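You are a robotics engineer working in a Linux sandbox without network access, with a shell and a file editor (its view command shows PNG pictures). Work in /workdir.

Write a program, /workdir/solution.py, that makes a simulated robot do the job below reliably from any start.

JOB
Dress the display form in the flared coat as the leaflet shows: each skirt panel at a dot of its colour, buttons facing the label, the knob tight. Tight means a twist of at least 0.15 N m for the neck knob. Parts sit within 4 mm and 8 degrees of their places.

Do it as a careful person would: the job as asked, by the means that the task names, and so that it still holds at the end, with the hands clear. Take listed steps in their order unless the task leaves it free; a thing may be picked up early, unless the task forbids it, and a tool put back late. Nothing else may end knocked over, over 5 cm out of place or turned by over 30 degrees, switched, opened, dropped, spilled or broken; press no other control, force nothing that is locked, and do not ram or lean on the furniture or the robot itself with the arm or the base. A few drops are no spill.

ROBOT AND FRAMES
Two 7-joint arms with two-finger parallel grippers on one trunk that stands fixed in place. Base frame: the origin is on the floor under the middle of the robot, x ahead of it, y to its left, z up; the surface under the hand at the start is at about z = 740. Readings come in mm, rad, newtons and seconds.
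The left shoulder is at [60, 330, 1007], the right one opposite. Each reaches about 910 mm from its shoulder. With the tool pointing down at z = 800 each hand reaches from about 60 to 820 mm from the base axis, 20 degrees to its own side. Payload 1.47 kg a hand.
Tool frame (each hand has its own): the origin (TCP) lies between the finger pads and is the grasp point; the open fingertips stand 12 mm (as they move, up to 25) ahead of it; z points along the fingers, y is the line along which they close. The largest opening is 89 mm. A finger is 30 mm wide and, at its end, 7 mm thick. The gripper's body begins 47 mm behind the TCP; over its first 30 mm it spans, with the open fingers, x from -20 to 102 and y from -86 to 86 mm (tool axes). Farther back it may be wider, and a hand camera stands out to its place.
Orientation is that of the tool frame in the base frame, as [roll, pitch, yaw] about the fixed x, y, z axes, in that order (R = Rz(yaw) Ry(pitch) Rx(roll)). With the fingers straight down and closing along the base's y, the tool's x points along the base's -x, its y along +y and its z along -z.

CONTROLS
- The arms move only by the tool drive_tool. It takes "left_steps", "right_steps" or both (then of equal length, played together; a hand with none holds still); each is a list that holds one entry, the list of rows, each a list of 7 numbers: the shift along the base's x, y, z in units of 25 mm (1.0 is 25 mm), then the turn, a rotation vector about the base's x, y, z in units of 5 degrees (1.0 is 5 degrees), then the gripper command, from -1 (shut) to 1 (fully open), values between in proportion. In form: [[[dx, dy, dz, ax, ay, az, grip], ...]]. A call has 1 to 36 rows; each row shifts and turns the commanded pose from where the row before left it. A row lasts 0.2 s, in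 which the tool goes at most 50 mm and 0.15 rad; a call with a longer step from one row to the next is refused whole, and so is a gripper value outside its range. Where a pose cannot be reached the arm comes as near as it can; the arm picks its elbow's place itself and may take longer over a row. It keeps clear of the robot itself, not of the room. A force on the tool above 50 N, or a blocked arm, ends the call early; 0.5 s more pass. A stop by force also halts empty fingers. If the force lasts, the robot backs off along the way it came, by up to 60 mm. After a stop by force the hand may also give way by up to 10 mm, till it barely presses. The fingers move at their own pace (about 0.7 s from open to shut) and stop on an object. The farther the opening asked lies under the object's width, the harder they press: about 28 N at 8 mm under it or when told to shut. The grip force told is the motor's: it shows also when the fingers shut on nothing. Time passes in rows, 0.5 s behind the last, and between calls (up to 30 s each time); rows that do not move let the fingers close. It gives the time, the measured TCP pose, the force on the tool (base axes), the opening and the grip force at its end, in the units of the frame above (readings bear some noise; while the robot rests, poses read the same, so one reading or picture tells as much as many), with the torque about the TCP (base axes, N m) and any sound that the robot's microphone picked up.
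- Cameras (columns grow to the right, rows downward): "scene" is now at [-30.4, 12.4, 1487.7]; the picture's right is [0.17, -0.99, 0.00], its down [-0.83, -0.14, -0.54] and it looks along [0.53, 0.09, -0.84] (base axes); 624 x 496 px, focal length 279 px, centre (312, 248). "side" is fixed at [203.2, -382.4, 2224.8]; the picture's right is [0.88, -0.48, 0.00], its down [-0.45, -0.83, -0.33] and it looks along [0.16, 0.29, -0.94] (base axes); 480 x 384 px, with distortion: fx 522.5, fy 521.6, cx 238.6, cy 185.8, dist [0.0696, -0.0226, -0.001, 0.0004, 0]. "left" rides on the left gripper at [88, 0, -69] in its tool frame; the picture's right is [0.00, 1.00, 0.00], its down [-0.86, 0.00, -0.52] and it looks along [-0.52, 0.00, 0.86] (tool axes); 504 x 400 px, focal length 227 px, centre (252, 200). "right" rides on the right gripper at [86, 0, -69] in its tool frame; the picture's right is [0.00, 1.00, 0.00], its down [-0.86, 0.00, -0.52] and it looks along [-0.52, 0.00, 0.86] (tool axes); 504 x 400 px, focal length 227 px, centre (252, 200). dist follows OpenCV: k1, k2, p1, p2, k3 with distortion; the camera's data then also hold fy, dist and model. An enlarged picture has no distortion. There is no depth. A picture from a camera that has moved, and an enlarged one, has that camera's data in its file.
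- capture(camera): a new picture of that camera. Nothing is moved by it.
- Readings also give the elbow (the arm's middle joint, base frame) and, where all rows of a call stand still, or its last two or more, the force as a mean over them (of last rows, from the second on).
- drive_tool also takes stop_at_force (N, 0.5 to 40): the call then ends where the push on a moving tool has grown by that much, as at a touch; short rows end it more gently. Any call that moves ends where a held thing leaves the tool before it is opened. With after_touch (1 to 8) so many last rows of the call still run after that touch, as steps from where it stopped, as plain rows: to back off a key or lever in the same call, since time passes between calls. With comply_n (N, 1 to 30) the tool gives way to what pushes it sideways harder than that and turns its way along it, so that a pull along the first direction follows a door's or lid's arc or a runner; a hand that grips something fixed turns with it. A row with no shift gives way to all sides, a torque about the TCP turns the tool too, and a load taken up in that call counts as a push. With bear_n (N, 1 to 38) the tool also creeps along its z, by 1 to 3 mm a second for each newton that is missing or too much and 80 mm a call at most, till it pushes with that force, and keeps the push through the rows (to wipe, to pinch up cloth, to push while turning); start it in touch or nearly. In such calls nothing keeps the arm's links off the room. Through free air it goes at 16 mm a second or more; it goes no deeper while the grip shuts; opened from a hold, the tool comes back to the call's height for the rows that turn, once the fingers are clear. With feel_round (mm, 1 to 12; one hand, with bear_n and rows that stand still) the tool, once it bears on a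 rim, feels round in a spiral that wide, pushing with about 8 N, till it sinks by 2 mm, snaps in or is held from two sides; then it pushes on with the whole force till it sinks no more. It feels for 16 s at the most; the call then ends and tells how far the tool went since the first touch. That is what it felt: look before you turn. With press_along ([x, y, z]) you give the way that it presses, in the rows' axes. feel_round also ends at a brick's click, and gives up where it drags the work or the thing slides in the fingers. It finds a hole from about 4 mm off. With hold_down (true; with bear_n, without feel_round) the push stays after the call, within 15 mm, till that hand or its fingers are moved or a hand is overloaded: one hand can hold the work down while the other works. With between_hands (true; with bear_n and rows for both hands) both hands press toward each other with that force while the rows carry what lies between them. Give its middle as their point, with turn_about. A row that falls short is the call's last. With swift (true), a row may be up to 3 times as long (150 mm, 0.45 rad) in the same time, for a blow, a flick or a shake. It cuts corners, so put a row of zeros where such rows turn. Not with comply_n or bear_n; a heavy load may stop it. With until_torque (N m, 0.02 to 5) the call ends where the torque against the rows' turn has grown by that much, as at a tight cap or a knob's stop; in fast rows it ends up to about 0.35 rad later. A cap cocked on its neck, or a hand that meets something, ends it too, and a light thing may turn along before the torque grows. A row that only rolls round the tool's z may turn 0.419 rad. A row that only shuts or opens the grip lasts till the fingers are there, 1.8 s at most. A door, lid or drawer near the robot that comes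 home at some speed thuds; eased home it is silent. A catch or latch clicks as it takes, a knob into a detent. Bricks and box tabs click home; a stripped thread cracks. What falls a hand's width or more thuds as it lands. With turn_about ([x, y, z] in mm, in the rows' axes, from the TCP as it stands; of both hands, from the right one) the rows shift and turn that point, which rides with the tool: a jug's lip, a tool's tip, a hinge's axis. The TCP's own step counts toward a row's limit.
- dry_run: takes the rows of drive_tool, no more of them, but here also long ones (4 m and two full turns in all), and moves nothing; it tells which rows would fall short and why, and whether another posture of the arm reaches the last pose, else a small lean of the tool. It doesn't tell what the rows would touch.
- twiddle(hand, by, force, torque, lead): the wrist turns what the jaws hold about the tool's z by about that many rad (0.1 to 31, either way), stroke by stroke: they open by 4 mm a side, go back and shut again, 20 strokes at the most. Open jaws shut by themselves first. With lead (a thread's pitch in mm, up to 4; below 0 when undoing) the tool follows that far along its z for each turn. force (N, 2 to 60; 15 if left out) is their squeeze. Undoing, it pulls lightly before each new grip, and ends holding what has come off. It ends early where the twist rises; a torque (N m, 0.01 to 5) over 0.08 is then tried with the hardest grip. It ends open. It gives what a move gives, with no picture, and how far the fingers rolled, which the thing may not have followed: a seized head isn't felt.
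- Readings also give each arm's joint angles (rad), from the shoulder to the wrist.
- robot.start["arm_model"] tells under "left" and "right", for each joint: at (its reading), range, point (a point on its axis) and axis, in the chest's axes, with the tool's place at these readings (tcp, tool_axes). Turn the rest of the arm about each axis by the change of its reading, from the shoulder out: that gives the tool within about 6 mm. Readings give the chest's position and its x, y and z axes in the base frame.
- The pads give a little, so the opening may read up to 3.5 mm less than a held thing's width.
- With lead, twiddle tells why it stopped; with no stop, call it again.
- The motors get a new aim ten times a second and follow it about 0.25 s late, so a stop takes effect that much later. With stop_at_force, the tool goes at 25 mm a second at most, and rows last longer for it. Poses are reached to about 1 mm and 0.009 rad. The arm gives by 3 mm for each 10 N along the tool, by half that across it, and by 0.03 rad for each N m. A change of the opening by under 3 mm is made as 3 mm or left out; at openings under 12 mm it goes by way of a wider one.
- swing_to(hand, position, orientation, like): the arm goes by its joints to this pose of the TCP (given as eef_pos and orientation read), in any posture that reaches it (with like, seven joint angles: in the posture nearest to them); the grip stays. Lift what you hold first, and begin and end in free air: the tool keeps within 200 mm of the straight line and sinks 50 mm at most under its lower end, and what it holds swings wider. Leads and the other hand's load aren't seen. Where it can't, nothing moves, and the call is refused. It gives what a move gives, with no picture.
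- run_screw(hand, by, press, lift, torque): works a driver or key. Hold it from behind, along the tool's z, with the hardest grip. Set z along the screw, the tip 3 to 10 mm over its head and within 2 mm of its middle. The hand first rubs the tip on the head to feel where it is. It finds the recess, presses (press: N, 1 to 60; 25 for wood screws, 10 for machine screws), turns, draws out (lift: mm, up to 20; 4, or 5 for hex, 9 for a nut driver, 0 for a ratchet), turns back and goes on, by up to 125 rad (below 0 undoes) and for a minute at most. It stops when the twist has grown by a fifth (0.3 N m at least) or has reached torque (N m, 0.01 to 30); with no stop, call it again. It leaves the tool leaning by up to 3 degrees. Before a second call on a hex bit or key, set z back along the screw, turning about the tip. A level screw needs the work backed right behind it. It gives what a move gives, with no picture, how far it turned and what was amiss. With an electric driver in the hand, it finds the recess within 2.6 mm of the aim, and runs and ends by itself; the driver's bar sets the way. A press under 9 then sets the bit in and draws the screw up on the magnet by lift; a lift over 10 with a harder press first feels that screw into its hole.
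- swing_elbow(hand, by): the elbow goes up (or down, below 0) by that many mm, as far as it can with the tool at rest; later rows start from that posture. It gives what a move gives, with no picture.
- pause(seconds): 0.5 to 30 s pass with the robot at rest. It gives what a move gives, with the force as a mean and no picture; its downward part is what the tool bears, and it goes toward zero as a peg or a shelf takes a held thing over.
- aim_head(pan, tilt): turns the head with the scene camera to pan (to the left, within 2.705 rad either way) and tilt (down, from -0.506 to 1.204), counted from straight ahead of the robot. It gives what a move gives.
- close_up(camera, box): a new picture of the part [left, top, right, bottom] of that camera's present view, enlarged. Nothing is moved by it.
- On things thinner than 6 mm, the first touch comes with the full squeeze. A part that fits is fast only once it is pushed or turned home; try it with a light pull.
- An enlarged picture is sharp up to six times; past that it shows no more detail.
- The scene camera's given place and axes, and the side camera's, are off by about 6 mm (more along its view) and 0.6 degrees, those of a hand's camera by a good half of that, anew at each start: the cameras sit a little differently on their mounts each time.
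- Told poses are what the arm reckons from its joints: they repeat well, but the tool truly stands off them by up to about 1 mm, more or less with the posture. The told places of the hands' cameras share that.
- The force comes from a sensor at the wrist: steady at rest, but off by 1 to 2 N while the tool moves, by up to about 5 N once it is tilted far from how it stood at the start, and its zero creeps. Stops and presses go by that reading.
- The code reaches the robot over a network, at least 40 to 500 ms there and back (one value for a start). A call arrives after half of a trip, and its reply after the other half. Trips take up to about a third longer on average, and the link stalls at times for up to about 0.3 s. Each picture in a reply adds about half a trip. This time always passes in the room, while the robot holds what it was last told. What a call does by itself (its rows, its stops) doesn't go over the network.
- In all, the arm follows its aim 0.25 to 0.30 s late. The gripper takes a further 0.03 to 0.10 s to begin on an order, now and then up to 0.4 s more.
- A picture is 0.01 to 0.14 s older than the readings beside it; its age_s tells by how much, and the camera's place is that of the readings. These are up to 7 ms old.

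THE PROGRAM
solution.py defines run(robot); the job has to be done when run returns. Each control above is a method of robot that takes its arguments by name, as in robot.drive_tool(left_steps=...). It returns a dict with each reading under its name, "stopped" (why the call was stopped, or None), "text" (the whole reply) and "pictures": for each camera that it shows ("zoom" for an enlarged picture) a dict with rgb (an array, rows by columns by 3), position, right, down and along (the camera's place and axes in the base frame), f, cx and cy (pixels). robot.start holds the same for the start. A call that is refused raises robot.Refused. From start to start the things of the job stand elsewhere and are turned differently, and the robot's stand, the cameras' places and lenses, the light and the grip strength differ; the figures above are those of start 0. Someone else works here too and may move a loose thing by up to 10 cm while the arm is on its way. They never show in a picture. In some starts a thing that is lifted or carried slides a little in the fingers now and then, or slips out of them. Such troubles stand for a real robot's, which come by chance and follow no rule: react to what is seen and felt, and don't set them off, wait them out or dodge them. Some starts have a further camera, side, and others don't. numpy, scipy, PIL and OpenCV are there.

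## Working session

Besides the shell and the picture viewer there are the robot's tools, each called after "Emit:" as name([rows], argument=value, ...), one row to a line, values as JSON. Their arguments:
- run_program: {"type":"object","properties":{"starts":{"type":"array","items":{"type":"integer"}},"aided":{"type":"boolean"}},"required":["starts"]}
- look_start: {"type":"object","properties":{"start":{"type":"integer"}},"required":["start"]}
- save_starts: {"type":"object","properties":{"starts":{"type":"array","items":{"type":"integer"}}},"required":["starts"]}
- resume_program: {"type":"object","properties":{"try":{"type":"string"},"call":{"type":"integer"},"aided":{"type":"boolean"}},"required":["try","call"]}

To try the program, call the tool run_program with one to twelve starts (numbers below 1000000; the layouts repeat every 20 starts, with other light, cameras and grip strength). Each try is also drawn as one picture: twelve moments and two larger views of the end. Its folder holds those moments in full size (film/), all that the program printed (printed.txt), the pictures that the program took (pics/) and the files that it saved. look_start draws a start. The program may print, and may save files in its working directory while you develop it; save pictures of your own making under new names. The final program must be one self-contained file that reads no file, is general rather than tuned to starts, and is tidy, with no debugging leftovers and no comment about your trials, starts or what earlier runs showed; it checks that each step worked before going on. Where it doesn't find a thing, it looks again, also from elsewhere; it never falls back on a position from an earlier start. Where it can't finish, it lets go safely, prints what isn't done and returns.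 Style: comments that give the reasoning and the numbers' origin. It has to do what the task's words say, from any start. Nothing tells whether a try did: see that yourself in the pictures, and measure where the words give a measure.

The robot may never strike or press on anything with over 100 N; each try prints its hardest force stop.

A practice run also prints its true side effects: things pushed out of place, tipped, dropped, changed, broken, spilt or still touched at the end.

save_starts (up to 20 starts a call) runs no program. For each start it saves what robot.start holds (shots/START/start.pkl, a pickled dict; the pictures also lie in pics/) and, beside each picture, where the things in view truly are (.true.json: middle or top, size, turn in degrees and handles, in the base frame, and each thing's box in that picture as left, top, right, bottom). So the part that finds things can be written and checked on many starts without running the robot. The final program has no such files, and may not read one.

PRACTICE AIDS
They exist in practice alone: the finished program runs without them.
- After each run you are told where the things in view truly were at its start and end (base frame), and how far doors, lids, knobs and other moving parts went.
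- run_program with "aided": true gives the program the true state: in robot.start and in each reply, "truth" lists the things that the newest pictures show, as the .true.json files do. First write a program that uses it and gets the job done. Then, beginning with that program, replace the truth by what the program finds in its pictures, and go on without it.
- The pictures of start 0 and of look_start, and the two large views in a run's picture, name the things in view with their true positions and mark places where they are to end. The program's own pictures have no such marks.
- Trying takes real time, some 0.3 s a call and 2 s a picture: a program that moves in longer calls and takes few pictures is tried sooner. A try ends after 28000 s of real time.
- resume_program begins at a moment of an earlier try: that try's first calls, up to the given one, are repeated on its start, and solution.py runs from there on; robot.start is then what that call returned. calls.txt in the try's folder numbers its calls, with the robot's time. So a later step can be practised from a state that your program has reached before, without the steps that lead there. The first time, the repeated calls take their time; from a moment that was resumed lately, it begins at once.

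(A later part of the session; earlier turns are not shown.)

```bash
cd /workdir && cat src/a_* src/b_*
```

```text
from collections import namedtuple
from contextlib import suppress

import cv2
import numpy as np
from scipy.spatial.transform import Rotation

# Lengths are in mm, angles in rad, and poses are 4 x 4 matrices in the base frame.
X, Y, Z = np.eye(3)
DEG = np.pi / 180
HANDS = ("left", "right")


class Failed(Exception):
    """A step did not work and cannot be made good where it stands."""


def unit(v):
    v = np.asarray(v, float)
    return v / (np.linalg.norm(v, axis=-1, keepdims=True) + 1e-12)


def pose(p=(0, 0, 0), R=None):
    T = np.eye(4)
    T[:3, 3] = p
    if R is not None:
        T[:3, :3] = R
    return T


def spin(rotvec):
    return Rotation.from_rotvec(rotvec).as_matrix()


def shift(x=0.0, y=0.0, z=0.0):
    return pose((x, y, z))


def turn(axis, angle):
    return pose(R=spin(np.asarray(axis) * angle))


def axes(z, x):
    """The rotation with this z axis whose x axis lies as near to x as it can."""
    z = unit(z)
    x = unit(np.asarray(x, float) - z * np.dot(x, z))
    return np.column_stack([x, np.cross(z, x), z])


def inv(T):
    return pose(-T[:3, :3].T @ T[:3, 3], T[:3, :3].T)


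def apply(T, points):
    return np.asarray(points, float) @ T[:3, :3].T + T[:3, 3]


def rotvec(R):
    return Rotation.from_matrix(R[:3, :3]).as_rotvec()


def twist(T):
    return np.r_[T[:3, 3], rotvec(T)]


def gap(A, B):
    """Distance and angle between two poses."""
    d = twist(inv(A) @ B)
    return np.linalg.norm(d[:3]), np.linalg.norm(d[3:])


def between(A, B, t):
    return pose(A[:3, 3] + t * (B[:3, 3] - A[:3, 3]),
                spin(t * rotvec(B[:3, :3] @ A[:3, :3].T)) @ A[:3, :3])


def heading(azimuth, elevation=0.0):
    return np.array([np.cos(azimuth) * np.cos(elevation), np.sin(azimuth) * np.cos(elevation),
                     np.sin(elevation)])


def yaw_of(T):
    return np.arctan2(T[1, 0], T[0, 0])


def upright(T):
    return pose(T[:3, 3]) @ turn(Z, yaw_of(T))


def wrap(angle):
    return (angle + np.pi) % (2 * np.pi) - np.pi
# ---------------------------------------------------------------------------------------------
# Measuring: the edges of a known shape are laid over the edges in the pictures
# ---------------------------------------------------------------------------------------------

def ring(rx, z, ry=None, n=32, at=(0, 0), phase=0.0):
    a = phase + 2 * np.pi * np.arange(n) / n
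    return np.column_stack([at[0] + rx * np.cos(a), at[1] + (ry or rx) * np.sin(a), np.full(n, z)])


def rectangle(x0, x1, y0, y1, z):
    return np.array([[x0, y0, z], [x1, y0, z], [x1, y1, z], [x0, y1, z]], float)


def tints(rgb):
    """log(R / G) and log(G / B), which shade leaves alone, and the brightness log(G)."""
    return np.log(rgb + 4.0) @ np.array([[1, 0, 0], [-1, 1, 1], [0, -1, 0]])


# The range of each colour's tints, with the camera's cast taken off so that the mat reads MAT_TINT.
RED, GOLD, BROWN, PALE, GREEN, ANY = range(6)
TINTS = np.array([(0.45, 3, -1, 0.28, 0, 9), (-0.2, 0.7, 0.56, 3, 0, 9), (0.17, 0.48, 0.2, 0.62, 0, 9),
                  (-0.04, 0.21, 0.0, 0.38, 4.2, 9), (-0.5, -0.07, -0.1, 0.35, 0, 9), (-9, 9, -9, 9, -9, 9)])
MAT_TINT = np.array([-0.155, 0.155, 4.45])


class Shape:
    """Convex solids, which hide what lies behind them, and the edges that a camera can see."""

    def __init__(self):
        self.solids = []
        self.edges = np.zeros((0, 13))     # two ends, the normals of both sides, sharp or not
        self.hoops = []                    # each solid's rings of corners

    def _add_edges(self, a, b, n1, n2, sharp):
        self.edges = np.vstack([self.edges, np.column_stack([a, b, n1, n2, sharp])])

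    def loft(self, *rings, soft=(), T=None):
        """A convex solid skinned over rings of points. The soft rings show only as its outline."""
        P = np.array(rings if T is None else [apply(T, r) for r in rings], float)
        Q, middle = np.roll(P, -1, 1), P.mean((0, 1))
        side = unit(np.cross(Q[1:] - P[:-1], P[1:] - Q[:-1]))
        side *= np.sign(np.sum(side * (P[:-1] + Q[1:] - 2 * middle), -1, keepdims=True))
        caps = [unit(np.cross(P[k], Q[k]).sum(0)) for k in (0, -1)]
        caps = [c * np.sign(c @ (P[k, 0] - middle)) for c, k in zip(caps, (0, -1))]
        normals = np.vstack([side.reshape(-1, 3), caps])
        points = P.reshape(-1, 3)
        self.solids.append((normals, (points @ normals.T).max(0), middle,
                            np.linalg.norm(points - middle, axis=1).max()))
        self.hoops.append(P)
        bands = [np.tile(caps[0], (P.shape[1], 1)), *side, np.tile(caps[1], (P.shape[1], 1))]
        parts = [(P[k], Q[k], bands[k], bands[k + 1], k not in soft) for k in range(len(P))]
        parts += [(P[k], P[k + 1], side[k], np.roll(side[k], 1, 0), True) for k in range(len(P) - 1)]
        for a, b, n1, n2, hard in parts:
            self._add_edges(a, b, n1, n2, hard & (np.sum(n1 * n2, 1) < np.cos(28 * DEG)))
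        return self

    def box(self, x0, x1, y0, y1, z0, z1, **how):
        return self.loft(rectangle(x0, x1, y0, y1, z0), rectangle(x0, x1, y0, y1, z1), **how)

    def line(self, points, normal, closed=True):
        """A painted border or the rim of a hole, on a face with this normal."""
        a, b = np.asarray(points, float), np.roll(points, -1, 0)
        if not closed:
            a, b = a[:-1], b[:-1]
        n = np.tile(unit(normal), (len(a), 1))
        self._add_edges(a, b, n, n, np.ones(len(a)))
        return self

    def skin(self, pitch):
        """Points all over the surface, about one in each cube of that pitch."""
        points = []
        for P in self.hoops:
            hoops = [np.broadcast_to(P[0].mean(0), P[0].shape), *P, np.broadcast_to(P[-1].mean(0), P[0].shape)]
            for a, b in zip(hoops, hoops[1:]):
                band = np.linspace(a, b, int(1.5 * np.linalg.norm(b - a, axis=1).max() / pitch) + 2)
                beside = np.roll(band, 1, 1)
                count = int(1.5 * np.linalg.norm(beside - band, axis=2).max() / pitch) + 2
                points.append(np.linspace(band, beside, count).reshape(-1, 3))
        points = np.vstack(points)
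        return points[np.unique(np.round(points / pitch) @ [1e8, 1e4, 1], return_index=True)[1]]

    def distance(self, points):
        """How far points lie outside the solids, at least: the farthest of a solid's planes."""
        least = np.full(points.shape[:-1], 500.0)
        for normals, offsets, middle, radius in self.solids:
            d = np.linalg.norm(points - middle, axis=-1) - radius
            near = d < 90
            d[near] = np.maximum(d[near], (points[near] @ normals.T - offsets).max(-1, initial=-99))
            least = np.minimum(least, d)
        return least

    def hides(self, points, eye):
        """Which points are hidden from the eye. Solids shrink a little so as not to hide their own edges."""
        hidden = np.zeros(len(points), bool)
        near = passes(np.array([(*middle, radius) for _, _, middle, radius in self.solids]), points, eye)
        for k in np.flatnonzero(near.any(0)):
            normals, offsets, _, _ = self.solids[k]
            i = np.flatnonzero(near[:, k] & ~hidden)
            room, rate = offsets - 0.08 - points[i] @ normals.T, (eye - points[i]) @ normals.T
            t = room / np.where(np.abs(rate) < 1e-9, 1e-9, rate)
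            enter = np.where(rate < -1e-9, t, 0).max(1, initial=0)
            hidden[i] = enter < np.where(rate >= -1e-9, t, 1).min(1, initial=1)
        return hidden


def passes(balls, points, eye):
    """For each point and each ball (centre, radius): whether the line of sight meets the ball."""
    centres, rays = balls[:, :3] - eye, points - eye
    length = np.linalg.norm(rays, axis=1, keepdims=True)
    along = rays @ centres.T / length
    t = np.clip(along, 0, length)
    return np.sum(centres ** 2, 1) - 2 * t * along + t * t < balls[:, 3] ** 2


class Balls:
    """The robot's own parts, as far as they block a camera's sight."""

    def __init__(self, balls):
        self.balls = balls

    def hides(self, points, eye):
        centres, radii = self.balls[:, :3] - eye, self.balls[:, 3]
        distance, hidden = np.linalg.norm(centres, axis=1), np.zeros(len(points), bool)
        for i in range(0, len(points), 4000):
            # Only balls in the cone of these rays count, and not the one round the camera itself.
            rays = unit(points[i:i + 4000] - eye)
            axis = unit(rays.mean(0))
            cone = np.arccos(np.clip(rays @ axis, -1, 1)).max() + np.arcsin(np.minimum(radii / distance, 1))
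            near = (np.arccos(np.clip(unit(centres) @ axis, -1, 1)) <= cone) & (distance > radii + 15)
            hidden[i:i + 4000] = passes(self.balls[near], points[i:i + 4000], eye).any(1)
        return hidden


class Link:
    """One pose in a chain of poses. With a sigma (mm and rad, in its own axes) a fit may move it."""

    def __init__(self, T, sigma=None):
        # The rotation is squared up, or rounding errors would grow from one fit to the next.
        self.prior = self.T = pose(T[:3, 3], spin(rotvec(T)))
        self.sigma = None if sigma is None else np.repeat(sigma, 6 // len(sigma)).astype(float)
        self.spread = self.sigma


def chained(links):
    T = np.eye(4)
    for link in links:
        T = T @ link.T
    return T


class Body:
    def __init__(self, shape, *links):
        self.shape = shape
        self.links = [k if isinstance(k, Link) else Link(k) for k in links]

    @property
    def T(self):
        return chained(self.links)


class View:
    """A picture, the chain of poses that leads to its camera, and the bodies that may block its sight."""

    def __init__(self, picture, links, blockers=(), cast=(0, 0, 0)):
        self.rgb, self.cast = picture["rgb"], cast
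        self.f = picture["f"]
        self.centre = np.array([picture["cx"], picture["cy"]]) - 0.5    # pixel centres at whole numbers
        self.size = np.array(self.rgb.shape[1::-1])
        self.links, self.blockers = list(links), list(blockers)
        # The square root evens out the grain between dark and light, and lifts edges in shadow.
        smooth = cv2.GaussianBlur(16 * np.sqrt(self.rgb.astype(np.float32) + 8), (0, 0), 0.9)
        self.gx = cv2.Scharr(smooth, -1, 1, 0) / 32
        self.gy = cv2.Scharr(smooth, -1, 0, 1) / 32
        self.grain = max(0.25, float(np.median(np.linalg.norm(self.gx, axis=2))))

    @property
    def T(self):
        return chained(self.links)

    def project(self, points):
        c = apply(inv(self.T), points)
        return self.f * c[..., :2] / np.maximum(c[..., 2:], 1) + self.centre

    def scale(self, point):
        """Pixels to the millimetre at a point."""
        return self.f / np.linalg.norm(point - self.T[:3, 3])

    def inside(self, pixels, border=3):
        return np.all((pixels > border) & (pixels < self.size - 1 - border), -1)

    def blocked(self, points, but=None):
        hidden = np.zeros(len(points), bool)
        for other in self.blockers:
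            if other is not but:
                back = inv(other.T)
                hidden |= other.shape.hides(apply(back, points), apply(back, self.T[:3, 3]))
        return hidden

    def sample(self, points, but=None):
        """The tints at these points, and which of the points the picture shows."""
        pixels = self.project(points)
        rgb = cv2.remap(self.rgb, pixels.astype(np.float32).reshape(len(points), -1, 2), None, cv2.INTER_LINEAR)
        seen = self.inside(pixels)
        seen[seen] = ~self.blocked(points[seen], but)
        return tints(rgb).reshape(points.shape) - self.cast, seen

    def surface(self, body, points):
        """The same for points on a body, given in its axes."""
        tint, seen = self.sample(apply(body.T, points), body)
        return tint, seen & ~body.shape.hides(points, apply(inv(body.T), self.T[:3, 3]))

    def colours(self, points, but=None):
        """How well the picture shows each of the colours at these points, and which of them it shows."""
        tint, seen = self.sample(points, but)
        margins = [(np.minimum(tint - t[0::2], t[1::2] - tint) / [0.08, 0.08, 0.4]).min(-1) for t in TINTS]
        return np.clip(0.5 + np.stack(margins, -1), 0, 1).astype(np.float32), seen

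    def outline(self, body, step=6.0):
        """Points every few pixels along the body's visible edges: in the body's axes, in the picture,
        and the edge's normal there."""
        T, e = body.T, body.shape.edges
        eye = apply(inv(T), self.T[:3, 3])
        sight = unit(eye - (e[:, :3] + e[:, 3:6]) / 2)
        f1, f2 = np.sum(sight * e[:, 6:9], 1), np.sum(sight * e[:, 9:12], 1)
        ids = np.flatnonzero(((f1 > 0) != (f2 > 0)) | ((e[:, 12] > 0) & (np.minimum(f1, f2) > 0.1)))
        span = self.project(apply(T, e[ids, 3:6])) - self.project(apply(T, e[ids, :3]))
        count = np.minimum(np.linalg.norm(span, axis=1) / step + ids * 0.618 % 1, 300).astype(int)
        along = np.concatenate([np.zeros(0)] + [(np.arange(n) + 0.5) / n for n in count if n])
        ids, span = np.repeat(ids, count), np.repeat(span, count, 0)
        points = e[ids, :3] + along[:, None] * (e[ids, 3:6] - e[ids, :3])
        world = apply(T, points)
        pixels = self.project(world)
        keep = self.inside(pixels) & (apply(inv(self.T), world)[:, 2] > 20)
        if keep.any():
            keep[keep] = ~body.shape.hides(points[keep], eye)
            keep[keep] = ~self.blocked(world[keep], body)
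        return points[keep], pixels[keep], unit(span[keep]) @ [[0, 1], [-1, 0]]

    def contrast(self, pixels, normals):
        """How strongly the colour changes across each edge point, as a mean along the edge."""
        shape, total = pixels.shape[:-1], 0
        normals = np.broadcast_to(normals, pixels.shape).reshape(shape[0], -1, 2).astype(np.float32)
        pixels = pixels.reshape(shape[0], -1, 2)
        for t in (-1.5, 0, 1.5):
            at = (pixels + t * normals[..., ::-1] * [1, -1]).astype(np.float32)
            total = total + (cv2.remap(self.gx, at, None, cv2.INTER_CUBIC) * normals[..., :1]
                             + cv2.remap(self.gy, at, None, cv2.INTER_CUBIC) * normals[..., 1:])
        return np.linalg.norm(total / 3, axis=-1).reshape(shape)

    def clarity(self, contrast):
        """0 where there is only grain, near 1 at a plain edge."""
        return np.clip(1 - 1.5 * self.grain / (contrast + 1e-6), 0, 1) ** 2

    def edges_near(self, pixels, normals, reach):
        """The nearest clear edge on each normal: its pixel and its weight."""
        offsets = np.arange(-reach - 1, reach + 1.01, 0.5)
        c = self.contrast(pixels[:, None] + offsets[:, None] * normals[:, None], normals[:, None])
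        peak = (c[:, 1:-1] >= c[:, :-2]) & (c[:, 1:-1] > c[:, 2:])
        merit = peak * self.clarity(c[:, 1:-1]) * c[:, 1:-1] ** 0.4 * np.exp(-(offsets[1:-1] / reach) ** 2)
        k, i = merit.argmax(1) + 1, np.arange(len(c))
        before, top, after = c[i, k - 1], c[i, k], c[i, k + 1]
        at = offsets[k] + 0.25 * np.clip((after - before) / (2 * top - before - after + 1e-9), -1, 1)
        return pixels + at[:, None] * normals, self.clarity(top) * peak[i, k - 1]


def fit(pairs, doubt=2.0, step=6.0, free=None):
    """Moves the free links till the bodies' edges lie on those of the pictures (Gauss-Newton with
    Tukey weights). pairs holds (view, body). The search for edges narrows from doubt (mm) to two
    pixels. Gives for each pair the share of its edge points that found an edge, and their number."""
    free = free or list({id(k): k for view, body in pairs for k in view.links + body.links
                         if k.sigma is not None}.values())
    column = {id(k): 6 * i for i, k in enumerate(free)}
    firmness = np.concatenate([k.sigma for k in free]) ** -2.0
    for reach_mm in (*np.geomspace(doubt, 0.4, 3 + int(doubt ** 0.7)), 0):
        matches = []
        for view, body in pairs:
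            points, pixels, normals = view.outline(body, step)
            if len(points):
                reach = np.clip(np.ceil(reach_mm * view.scale(apply(body.T, points.mean(0)))), 2, 30)
                matches.append((points, normals, reach, *view.edges_near(pixels, normals, reach)))
            else:
                matches.append(None)
        for cut in (1.6, 1.2, 0.9, 0.8):
            H = np.diag(firmness)
            g = -firmness * np.concatenate([twist(inv(k.prior) @ k.T) for k in free])
            report = []
            for (view, body), match in zip(pairs, matches):
                if match is None:
                    report.append((0.0, 0))
                    continue
                points, normals, reach, found, weight = match
                world, camera = apply(body.T, points), view.T
                c = apply(inv(camera), world)
                miss = np.sum((found - view.project(world)) * normals, 1)
                slope = np.column_stack([normals, -np.sum(normals * c[:, :2], 1) / c[:, 2]])
                slope = (slope * view.f / c[:, 2:]) @ camera[:3, :3].T
                J = np.zeros((len(points), len(g)))
                for sign, links in ((1, body.links), (-1, view.links)):
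                    F = np.eye(4)
                    for k in links:
                        F = F @ k.T
                        if id(k) in column:
                            s = sign * slope @ F[:3, :3]
                            J[:, column[id(k)]:column[id(k)] + 6] += np.hstack(
                                [s, np.cross(apply(inv(F), world), s)])
                # An edge point is good to about 0.7 px, and the shapes to about 0.2 mm.
                variance = 0.7 ** 2 + (0.2 * view.f / c[:, 2]) ** 2
                w = weight * np.clip(1 - (miss / (cut * reach)) ** 2, 0, 1) ** 2 / variance
                H += J.T @ (J * w[:, None])
                g += J.T @ (w * miss)
                report.append((float(np.mean((np.abs(miss) < 1.3) & (weight > 0.3))), len(points)))
            for k, d in zip(free, np.linalg.solve(H, g).reshape(-1, 6)):
                k.T = k.T @ pose(d[:3], spin(d[3:]))
    for k, spread in zip(free, np.sqrt(np.diag(np.linalg.inv(H))).reshape(-1, 6)):
        k.spread = spread
    return report


def slide(view, body, link, doubt, step=5.0):
    """Finds the shift in the picture, up to doubt (mm), at which the body's edges agree best with it,
    and moves link by that much. This brings a rough guess into the range of fit."""
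    points, pixels, normals = view.outline(body, step)
    if len(points) < 10:
        return
    pick = np.linspace(0, len(points) - 1, min(len(points), 260)).astype(int)
    pixels, normals, best = pixels[pick], normals[pick], np.zeros(2)
    reach = doubt * view.scale(apply(body.T, points.mean(0)))
    for half, pitch in ((reach, max(1.5, reach / 20)), (2.0, 0.5)):
        line = np.arange(-half, half + 0.01, pitch)
        grid = best + np.stack(np.meshgrid(line, line), -1).reshape(-1, 2)
        c = view.contrast(pixels[:, None] + grid, normals[:, None])
        best = grid[np.argmax((view.clarity(c) * np.minimum(c, 12) ** 0.5).mean(0))]
    depth = apply(inv(view.T), apply(body.T, points))[:, 2]
    displace(view, body, link, view.T[:3, :3] @ np.r_[best / view.f / np.mean(1 / depth), 0])


def displace(view, body, link, move):
    """Shifts the body relative to the view by moving a link of either."""
    links, sign = (body.links, 1) if link in body.links else (view.links, -1)
    frame = chained(links[:links.index(link) + 1])
    link.T = link.T @ pose(sign * frame[:3, :3].T @ move)


def home_in(view, body, link, doubt):
    """Lays a large body on a picture by moving one link. Parallel edges can trap a fit that starts at
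    the wrong distance, so it starts at several. Gives the share of the edges that were found."""
    start, ray, tries = link.T, unit(body.T[:3, 3] - view.T[:3, 3]), []
    for depth in np.linspace(-doubt, doubt, 2 * int(doubt / 7) + 1):
        link.T = start
        displace(view, body, link, depth * ray)
        slide(view, body, link, doubt)
        tries.append((fit([(view, body)], 3, free=[link])[0][0], link.T))
    share, link.T = max(tries, key=lambda t: t[0])
    return share


def survey_grid(centre, count, pitch):
    line = pitch * np.arange(-count, count + 1)
    return centre + np.stack([*np.meshgrid(line, line, indexing="ij"), np.zeros((len(line),) * 2)], -1)


def colour_search(view, kind, rests, centre, half):
    """Finds a kind of thing by its colours, within half (mm) of a spot on the ground. The picture is
    laid flat on the ground, and so is the thing's painted likeness as the camera would see it in
    each of these ways to lie. Gives (score, pose) for the best place and turn of each."""
    pitch, eye = 2.5, view.T[:3, 3]

    def flat(points):
        on_ground = eye + (points - eye) * (centre[2] - eye[2]) / np.minimum(points[:, 2:] - eye[2], -30)
        return np.round((on_ground - centre)[:, :2] / pitch).astype(int)

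    n, stamps = int(half / pitch), []
    for rest in rests:
        upward = np.argsort(apply(rest, kind.skin)[:, 2])
        period = kind.period if rest[2, 2] > 0.99 or rest[2, 2] < -0.99 else 2 * np.pi
        for yaw in np.linspace(0, period, int(period * kind.radius / 9) + 1, endpoint=False):
            T = pose(centre) @ turn(Z, yaw) @ rest
            stamps.append((T, upward))
    reach = max(np.abs(flat(apply(T, kind.skin[::7]))).max() for T, _ in stamps) + 10
    if reach > 250:
        return []
    likeness, seen = view.colours(survey_grid(centre, n + reach, pitch))
    likeness[~seen] = 0.25
    around = np.where(seen, 1 - 0.75 * likeness[..., kind.main], 0.6).astype(np.float32)
    found = []
    for T, upward in stamps:
        spots = flat(apply(T, kind.skin[upward]))
        low = spots.min(0) - 3
        stamp = np.full(spots.max(0) - low + 4, 255, np.uint8)
        stamp[tuple((spots - low).T)] = kind.colours[upward]
        body = cv2.morphologyEx(np.uint8(stamp != 255), cv2.MORPH_CLOSE, np.ones((2, 2)))
        rim = cv2.dilate(body, np.ones((7, 7))) - cv2.dilate(body, np.ones((3, 3)))
        (i, j), (h, w) = low + reach, stamp.shape
        total, weights = 0, 0
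        for image, mask in [(likeness[..., c], stamp == c) for c in range(ANY)] + [(around, rim)]:
            if mask.sum() > 5:
                mean = cv2.matchTemplate(image[i:i + h + 2 * n, j:j + w + 2 * n], np.float32(mask / mask.sum()), cv2.TM_CCORR)
                total, weights = total + mask.sum() ** 0.3 * np.log(np.maximum(mean, 0.02)), weights + mask.sum() ** 0.3
        score = np.exp(total / weights)
        # What stands above the ground moves farther in the flattened picture than the thing does.
        step = pitch * (1 - 1.3 * (apply(T, kind.middle) - centre)[2] / (eye - centre)[2])
        for u, v in np.argwhere((score > 0.4) & (score == cv2.dilate(score, np.ones((9, 9))))):
            found.append((float(score[u, v]), shift((u - n) * step, (v - n) * step) @ T))
    return found
```

```bash
cd /workdir && cat src/c_* src/f_*
```

```text
# ---------------------------------------------------------------------------------------------
# The kit. All sizes were measured by fitting these shapes to enlarged pictures.
# ---------------------------------------------------------------------------------------------

FLARE = 53 / 125            # the form's cone narrows from 80 to 27 mm over its 125 mm
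FACE = 36 * DEG             # and has ten faces
BASE, WAIST, STUD_END = 16.0, 125.0, 255.0
HEM = 120.7                 # how far a panel hangs below its tab


class Kind:
    """A kind of thing. paint gives the colour of points on it, downs the ways that it can lie (what
    points down, in its own axes; first as in the kit), tips the same for poses from which it tips over
    into a handier way, stances the poses in which it stands on end on the origin, and period the turn
    about its z after which it looks the same."""

    def __init__(self, name, shape, paint, downs=(-Z,), tips=(), stances=(), period=2 * np.pi, bulk=None, pitch=1.5):
        self.name, self.shape, self.stances, self.period, self.bulk = name, shape, stances, period, bulk or shape
        self.skin = shape.skin(pitch)
        self.colours = paint(*self.skin.T)
        self.main = np.bincount(self.colours, minlength=6)[:ANY].argmax()
        self.middle = (self.skin.min(0) + self.skin.max(0)) / 2
        self.radius = np.linalg.norm(self.skin - self.middle, axis=1).max()
        self.hull = self.bulk.skin(self.radius / 4)
        self.rests, self.tips = ([self.resting(down) for down in ways] for ways in (downs, tips))

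    def resting(self, down):
        """Its pose on the level z = 0, with its middle over the origin."""
        T = pose(R=axes(-np.array(down, float), X if abs(unit(down)[0]) < 0.99 else Z).T) @ pose(-self.middle)
        return shift(z=-apply(T, self.skin)[:, 2].min()) @ T

    def lying(self, T):
        """The way of lying that is nearest to the pose T."""
        return max(self.rests, key=lambda rest: rest[2, :3] @ T[2, :3])


def form_shape():
    corner = 1 / np.cos(FACE / 2)
    s = Shape().loft(ring(100, -BASE, n=48), ring(100, -2, n=48), ring(98, 0, n=48))
    s.loft(ring(80 * corner, 0, n=10, phase=FACE / 2), ring(27 * corner, WAIST, n=10, phase=FACE / 2))
    s.loft(rectangle(-3.5, 3.5, -6, 6, WAIST), rectangle(-3.5, 3.5, -6, 6, 231), rectangle(-2.3, 2.3, -4.8, 4.8, 236))
    s.loft(ring(2.8, 235.5, n=12), ring(2.8, STUD_END - 1, n=12), ring(1.8, STUD_END, n=12), soft=(1,))
    for k in range(10):
        pin = 19.5 * heading(k * FACE)
        s.loft(*(ring(r, WAIST + z, at=pin, n=10) for r, z in ((1.5, -0.5), (1.5, 5.7), (0.65, 8))), soft=(1,))
        s.line(ring(4, 0.3, at=dot(k), n=12), Z)
    return s


def dot(face):
    """Each face's dot lies on the base, 8.7 degrees beside the face's middle."""
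    return 92.5 * heading(face * FACE + 8.7 * DEG) + 0.3 * Z


def panel_shape():
    """The origin lies under the hole in the tab; x points outward and z up when the panel hangs."""
    def at(z, out):
        return 7.5 - FLARE * z + out

    def half_width(z):
        return 8.36 - 0.1383 * z

    s, tab = Shape(), np.array([[-5.6, -4.1, 0], [9.8, -8.36, 0], [9.8, 8.36, 0], [-5.6, 4.1, 0]])
    s.loft(*(rectangle(at(z, 0.23), at(z, 2.33), -half_width(z), half_width(z), z) for z in (0, -HEM)), soft=(0,))
    s.loft(*(rectangle(at(z, 2.33), at(z, 12), -5.05, 5.05, z) for z in (-12, -HEM)))
    s.loft(tab, tab + 2 * Z).line(ring(2.25, 2, n=16), Z)
    for z in (-106.6, -102.55, -99.7):      # the borders of the gold hem and stripe
        s.line([(at(z, 12), -5, z), (at(z, 12), 5, z)], (1, 0, FLARE), False)
        for side in (-1, 1):
            s.line([(at(z, 2.33), side * 5, z), (at(z, 2.33), side * half_width(z), z)], (1, 0, FLARE), False)
    return s


def bodice_shape():
    """The origin lies in the middle of the waist, and x points toward the buttons."""
    rings = [ring(rx, z, ry) for z, rx, ry in (
        (0, 23.05, 26.9), (14, 24.75, 29.5), (28, 26.3, 32.2), (42, 27.55, 35.05), (54, 26.7, 37.25),
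        (64, 24.45, 38.55), (74, 19.7, 39.65), (82.8, 13.5, 38.5))]
    s = Shape().loft(*rings, soft=range(1, 8)).loft(ring(11, 82.8), ring(11, 98.8), ring(10, 99.8))
    s.line(rectangle(-3.95, 3.95, -6.45, 6.45, 99.8), Z)
    for side in (-1, 1):
        s.line(rectangle(-4.3, 4.3, side * 30 - 1.6, side * 30 + 1.6, 82.8), Z)
        s.line([(r[0, 0] + 0.2, side * 5.05, r[0, 2]) for r in rings], X, False)
    return s


TUBE = shift(21.9) @ turn(Y, -9.85 * DEG)       # the axis of a sleeve's tube


def sleeve_shape(s=None, T=np.eye(4)):
    """The origin lies under the shoulder plate, at the root of the tab; x points outward."""
    def plate(z, inset):
        corner = ring(2 - inset, z, n=16)[4:9] + [-2.9, 6.85, 0]
        return np.vstack([[22, 8.85 - inset, z], corner, corner[::-1] * [1, -1, 1], [22, inset - 8.85, z]])

    s = (s or Shape()).loft(plate(0, 0.8), plate(1.2, 0), plate(3.3, 0), plate(4.8, 1.2), soft=range(4), T=T)
    s.loft(ring(8.95, -84.1, n=24), ring(10.75, -4.1, n=24), ring(8.05, 2.7, n=24), soft=(1, 2), T=T @ TUBE)
    s.loft(ring(8.1, -96, n=24), ring(8.9, -84.1, n=24), T=T @ TUBE)
    return s.loft(*(rectangle(-x, x, -y, y, z) for x, y, z in ((1.4, 4, 0), (1.4, 4, -16), (0.4, 2, -20))), T=T)


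STAND = (-12, 12, -20, 20, 0, 111.5)
HOOKS = [shift(0, side * 12, 111.7) @ turn(Z, side * np.pi / 2) @ turn(Y, DEG) for side in (-1, 1)]


def leaflet_shape():
    """An A3 card that leans back on a foot, printed with a grid of 4 x 3 pictures."""
    lean = turn(Y, 32 * DEG)
    s = Shape().box(0, 2, -210, 210, 3, 300, T=lean)
    lines = [[(0, -200, z), (0, 200, z)] for z in (9, 96, 183, 270)] + [[(0, y, 96), (0, y, 270)] for y in range(-200, 201, 100)]
    for line in lines:
        s.line(apply(lean, line), -lean[:3, 0], False)
    return s


def ring_shape(profile, bore=None):
    s = Shape().loft(*(ring(r, z) for z, r in profile), soft=range(1, len(profile) - 1))
    return s.line(ring(bore, profile[-1][0]), Z) if bore else s


def ring_paint(colour, bore):
    return lambda x, y, z: np.where(np.hypot(x, y) < bore, ANY, colour)


def panel_kind(name, colour):
    """Only its front has the gold hem. Rib up, it rests on the hem and the tip of its tab; rib down, it
    lies flat on the rib or tips to either side."""
    down = np.array([-0.882, 0, -0.471])
    return Kind(name, panel_shape(), lambda x, y, z: np.where((z < -104) & (x + FLARE * z > 8.5), GOLD, colour),
                [down, (1, 0, FLARE), (0.86, 0.35, 0.37), (0.86, -0.35, 0.37)],
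                [spin(tilt * DEG * Y) @ down for tilt in (-45, -60, -72)],
                [turn(Y, np.arctan(FLARE)) @ shift(-7.5 - FLARE * HEM, 0, HEM)])


FORM = Kind("form", form_shape(), lambda x, y, z: np.where(z < 0.1, BROWN, np.where(z < WAIST + 0.1, PALE, ANY)),
            period=FACE, pitch=2.5,
            bulk=Shape().loft(ring(101, -BASE, n=20), ring(101, 0, n=20)).box(-3.5, 3.5, -6, 6, WAIST, 236)
            .loft(ring(84.1, 0, n=10, phase=FACE / 2), ring(28.4, WAIST, n=10, phase=FACE / 2))
            .loft(ring(22, WAIST, n=10), ring(22, WAIST + 8, n=10)).box(-3, 3, -3, 3, 236, STUD_END))
PANELS = {RED: panel_kind("red panel", RED), PALE: panel_kind("cream panel", PALE)}
BELT = Kind("belt", ring_shape([(0, 28.9), (8, 28.9), (12, 27.9)], 8.1), ring_paint(GOLD, 8), period=0)
BODICE = Kind("bodice", bodice_shape(), lambda x, y, z: np.where(
    z > 83.5, np.where(np.hypot(x, y) < 8, ANY, PALE), np.where((x > 0) & (np.abs(y) < 5) & (z < 82), GOLD, RED)),
    [-Z, (1, 0, -0.04), (-1, 0, -0.04)], pitch=2.0)
SLEEVE = Kind("sleeve", sleeve_shape(), lambda x, y, z: np.where(z < -82, GOLD, np.where((x < 2) & (z < -1), ANY, PALE)),
              [(-0.07, 1, -0.04), (-0.07, -1, -0.04), (0.7, 0.7, 0.08), (0.7, -0.7, 0.08), (0.99, 0, 0.13)],
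              [TUBE[:3, :3] @ (0, side * np.cos(a), np.sin(a)) for a in (58 * DEG, 68 * DEG) for side in (1, -1)],
              [turn(Z, a * DEG) @ shift(z=98) @ inv(TUBE) for a in range(0, 360, 45)])
RACK = Kind("sleeve stand", sleeve_shape(sleeve_shape(Shape().box(*STAND), HOOKS[0]), HOOKS[1]),
            lambda x, y, z: np.where((np.abs(y) < 20.5) & (z < 111.6), BROWN, np.where(z < 29, GOLD, PALE)),
            period=np.pi, bulk=Shape().box(*STAND), pitch=2.0)
COLLAR = Kind("collar", ring_shape([(0, 15.95), (11.8, 15.95)], 12), ring_paint(GOLD, 12), [-Z, X], period=0)
DISC = Kind("neck disc", ring_shape([(0, 14.45), (2.5, 15), (6.4, 15), (8.9, 14.45)], 3.5),
            ring_paint(BROWN, 3.5), period=0)
KNOB = Kind("knob", Shape().loft(ring(8.3, 0), ring(10.9, 2.6), ring(12.6, 5.5), ring(12.8, 13), ring(12, 18.1),
                                 ring(6.4, 21.6), soft=(1, 2, 5)).loft(ring(6.4, 21.3, n=16), ring(3, 26.1, n=16)),
            lambda x, y, z: np.where(z > 13, GOLD, ANY), [-Z, X], period=0)      # its lower half mirrors the mat
# ---------------------------------------------------------------------------------------------
# Planning: which arm takes a thing, and how, so that it can also put it where it goes
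# ---------------------------------------------------------------------------------------------

# T is the tool's pose in the thing's axes; the fingers come and go at the opening.
Grip = namedtuple("Grip", "T width opening cost")
# A pose T at which a thing is taken or left, and the poses by which it gets from there to free air.
Stop = namedtuple("Stop", "T way thing tag", defaults=(None, None))
# How an arm serves a stop: the step by which the open hand backs off to free air, its posture there,
# and its posture at the end of the way.
Station = namedtuple("Station", "cost arm grip stop back q_back q_out")
Transfer = namedtuple("Transfer", "cost take leave")


def pinch(foot, up, side, lean, width, spare, cost, rise=1.5):
    """A grip on a line that rises from foot. The hand leans toward side, where its camera is, or away
    from it. The pads' lowest corner stays rise above foot, with the line well inside the pads."""
    up, side, way = unit(up), unit(side), 1 if lean >= 0 else -1
    back = np.cos(lean) * up + np.sin(lean) * side
    across = np.cos(lean) * side - np.sin(lean) * up
    corner = foot + rise * up + way * np.interp(abs(lean) / DEG, (0, 12, 45, 78, 90), (15, 7, 0, -7, -15)) * side
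    return Grip(pose(corner - way * 15 * across + tip(width) * back, axes(-back, across)), width, width + spare, cost)


def panel_grips(kind):
    """By the rib, with the camera toward the tab: only so does it see the hole and the pin. One that
    lies rib down is taken by its edges: at the narrow end to be turned over, or where there is room."""
    out, slope = unit([1, 0, FLARE]), unit([-FLARE, 0, 1])
    grips = [pinch(np.array([9.83 - FLARE * z, 0, z]), out, slope, lean * DEG, 10.1, 14, abs(lean) / 25 + extra)
             for z, extra in ((-45, 0), (-75, 0.6)) for lean in (0, 15, 28, 40, -15, -30, -45)]
    for rest in kind.rests[1:]:
        for z, width, leans, cost in ((-22, 24.5, (30, 20, -50, -62), 3), (-85, 42, (0, 30, -30), 5)):
            up, plate = rest[2, :3], np.array([8.8 - FLARE * z, 0, z])
            foot, along = plate - apply(rest, plate)[2] * up, slope - (slope @ up) * up
            grips += [pinch(foot, up, way * along, lean * DEG, width, 20, cost)
                      for lean in leans for way in ((np.sign(lean),) if z == -22 else (1, -1))]
    return grips


def ring_grips(diameter, leans):
    return [pinch(np.zeros(3), Z, X, lean * DEG, diameter, 14, abs(lean) / 25 + extra, rise)
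            for lean in leans for rise, extra in ((1.5, 0), (4.0, 1.5))]


def bodice_grips():
    """By the neck; or, for one that lies with its neck out of reach, across the chest, where the sides
    are nearly parallel, and less deeply if it has rolled so that a finger would meet the table."""
    grips = [pinch(82.8 * Z, Z, heading(a * DEG), lean * DEG, 22, 16, abs(lean) / 30 + abs(np.sin(a * DEG)) / 2, 2.5)
             for a in range(0, 360, 45) for lean in (0, 20, -20, -40) + ((-60, -75, -90, 40, 60) if a % 180 == 0 else ())]
    for z, width, depth, cost in ((54, 77.5, 12, 3), (36, 71.5, 12, 4), (54, 77.5, 6, 5), (36, 71.5, 6, 6)):
        grips += [pinch(z * Z - depth * up, up, -np.sign(lean) * Z, lean * DEG, width, min(14, OPEN - width), cost)
                  for up in (X, -X) for lean in (20, 35, 50, -20, -35, -50)]
    return grips


def sleeve_grips():
    """By the top of the tube, from outside and above; obliquely, where the outside faces away from the
    robot; or, for one that lies, across the tube's lower part."""
    grips, axis = [], TUBE[:3, 2]
    for way in (1, -1):
        grips += [pinch(np.array([9.5, 0, -9]), X, way * Z, way * lean * DEG, 21.4, 12, abs(lean - 50) / 40 + (way < 0))
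                  for lean in (0, 30, 50, 70, 90)]
        for side in (1, -1):
            out = TUBE[:3, :3] @ heading(side * 40 * DEG)
            grips += [pinch(apply(TUBE, (0, 0, -35)) - 7.5 * out, out, way * axis, way * lean * DEG, 20.3, 8, 2 - way / 2)
                      for lean in (25, 45, 60)]
            for out in (TUBE[:3, :3] @ heading(side * a * DEG) for a in (68, 90, 112, 140, 168)):
                grips += [pinch(apply(TUBE, (0, 0, -62)) - 7 * out, out, way * axis, lean * DEG, 19.5, 8, 3 + abs(lean) / 40)
                          for lean in (0, 28, -25, -45, -62)]
    return grips


GRIPS = {
    **{kind: panel_grips(kind) for kind in PANELS.values()},
    BELT: ring_grips(57.8, (-62, -66, 0, -30)),      # only the first two let the post pass the hand
    COLLAR: ring_grips(31.9, (0, 15, -15, 28, -30, -45, -62)),      # the last also takes it off its side
    DISC: ring_grips(30, (0, 15, -15, 28, -30, -45)),
    KNOB: ring_grips(25.6, (0, 15, -15, 28, -30, -45, -62)),
    BODICE: bodice_grips(),
    SLEEVE: sleeve_grips(),
    FORM: [pinch(196 * Z, Z, side, lean * DEG, width, 18, abs(lean) / 40 + extra, 0)
           for side, width, extra in ((Y, 7, 0), (-Y, 7, 0), (X, 12, 0.3), (-X, 12, 0.3)) for lean in (0, 25, -25, 45, -65)],
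}


def variants(kind, T):
    """Round things may be held and seated at any turn. If they lie on their side, one turn is level."""
    if kind.period:
        return [T]
    start = pose(T[:3, 3], axes(T[:3, 2], Z)) if abs(T[2, 2]) < 0.7 else T
    return [start @ turn(Z, a * DEG) for a in range(0, 360, 30)]


def carry_cost(arm, a, b):
    return 0.12 * np.abs(b - a).sum() + max(0.0, arm.strays(a, b) - 40) / 50


class Planner:
    """Plans for one kind of thing and one state of the table."""

    def __init__(self, world, kind):
        self.world, self.kind, self.known = world, kind, {}

    def stations(self, arm, grip, stops):
        """The ways in which an arm can serve any of the stops with this grip."""
        for stop in stops:
            if (arm, id(grip), id(stop)) not in self.known:
                self.known[arm, id(grip), id(stop)] = list(self._stations(arm, grip, stop)), grip, stop
        return [station for stop in stops for station in self.known[arm, id(grip), id(stop)][0]]

    def _stations(self, arm, grip, stop):
        tool = stop.T @ grip.T
        way = [T @ grip.T for T in stop.way]
        if not all(arm.may_reach(T) for T in (tool, way[-1])):
            return
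        if self.kind is KNOB and stop.tag and (grip.T[2, 2] > -0.999 or np.hypot(*grip.T[:2, 3]) > 2):
            return      # the wrist can only screw it on about the tool's own axis
        if self.kind is BODICE and stop.tag and grip.T[2, 0] > 0.8:
            return      # with the camera on top of a level hand, the hand would hide the form
        obstacles = self.world.obstacles(but=stop.thing)
        itself = [t.distance for t in self.world.things if t.carrier is stop.thing is not None]
        itself.append(Thing(self.kind, stop.T).distance)
        # The knob's seat is at the limit of the arm's reach, so there the hand rises no more than it must.
        for back in (shift(z=-d) for d in (33 if self.kind is KNOB and stop.tag else 45, 70, 100)):
            if clearance(placed(hand_balls(grip.opening), tool @ back), obstacles + itself) > 18:
                break
        room = 500.0
        for width, path, things in ((grip.opening, [tool @ back], obstacles + itself), (grip.width, way, obstacles)):
            poses = np.array([tool] + [between(A, B, t) for A, B in zip([tool] + path, path)
                                       for t in np.linspace(1, 0, int(gap(A, B)[0] / 15) + 1, endpoint=False)])
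            balls = placed(hand_balls(width), poses)
            # The fingers are placed to a millimetre; the rest of the hand is to keep 3 mm more.
            balls[..., 3] += 3 * (balls[..., 3] > 10)
            room = min(room, clearance(balls, things).min())
            if room < 0.5:
                return
        for q, cost in arm.best_postures(tool, obstacles + itself, other=Arm.REST, count=3):
            q_back = arm.follow(q, [tool @ back], obstacles, Arm.REST)
            q_out = None if q_back is None else arm.follow(q, way, obstacles, Arm.REST)
            if q_out is not None:
                yield Station(cost + max(0, 1.3 - room), arm, grip, stop, back, q_back, q_out)

    def delivery(self, arm, grip, targets):
        """The best station at which an arm can leave what it holds now, or None."""
        return min(self.stations(arm, grip, targets), default=None,
                   key=lambda station: station.cost + carry_cost(arm, arm.q, station.q_out))

    def transfer(self, sources, targets, grips):
        """The cheapest way to take the thing at one of the sources and leave it at one of the targets."""
        best = None
        for grip in sorted(grips, key=lambda g: g.cost):
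            if best and best.cost < grip.cost + 2:
                break
            for arm in self.world.arms:
                for take in self.stations(arm, grip, sources):
                    for leave in self.stations(arm, grip, targets):
                        cost = grip.cost + take.cost + leave.cost
                        if best is None or cost < best.cost:
                            cost += carry_cost(arm, take.q_out, leave.q_out)
                            best = Transfer(cost, take, leave) if best is None or cost < best.cost else best
        return best
```

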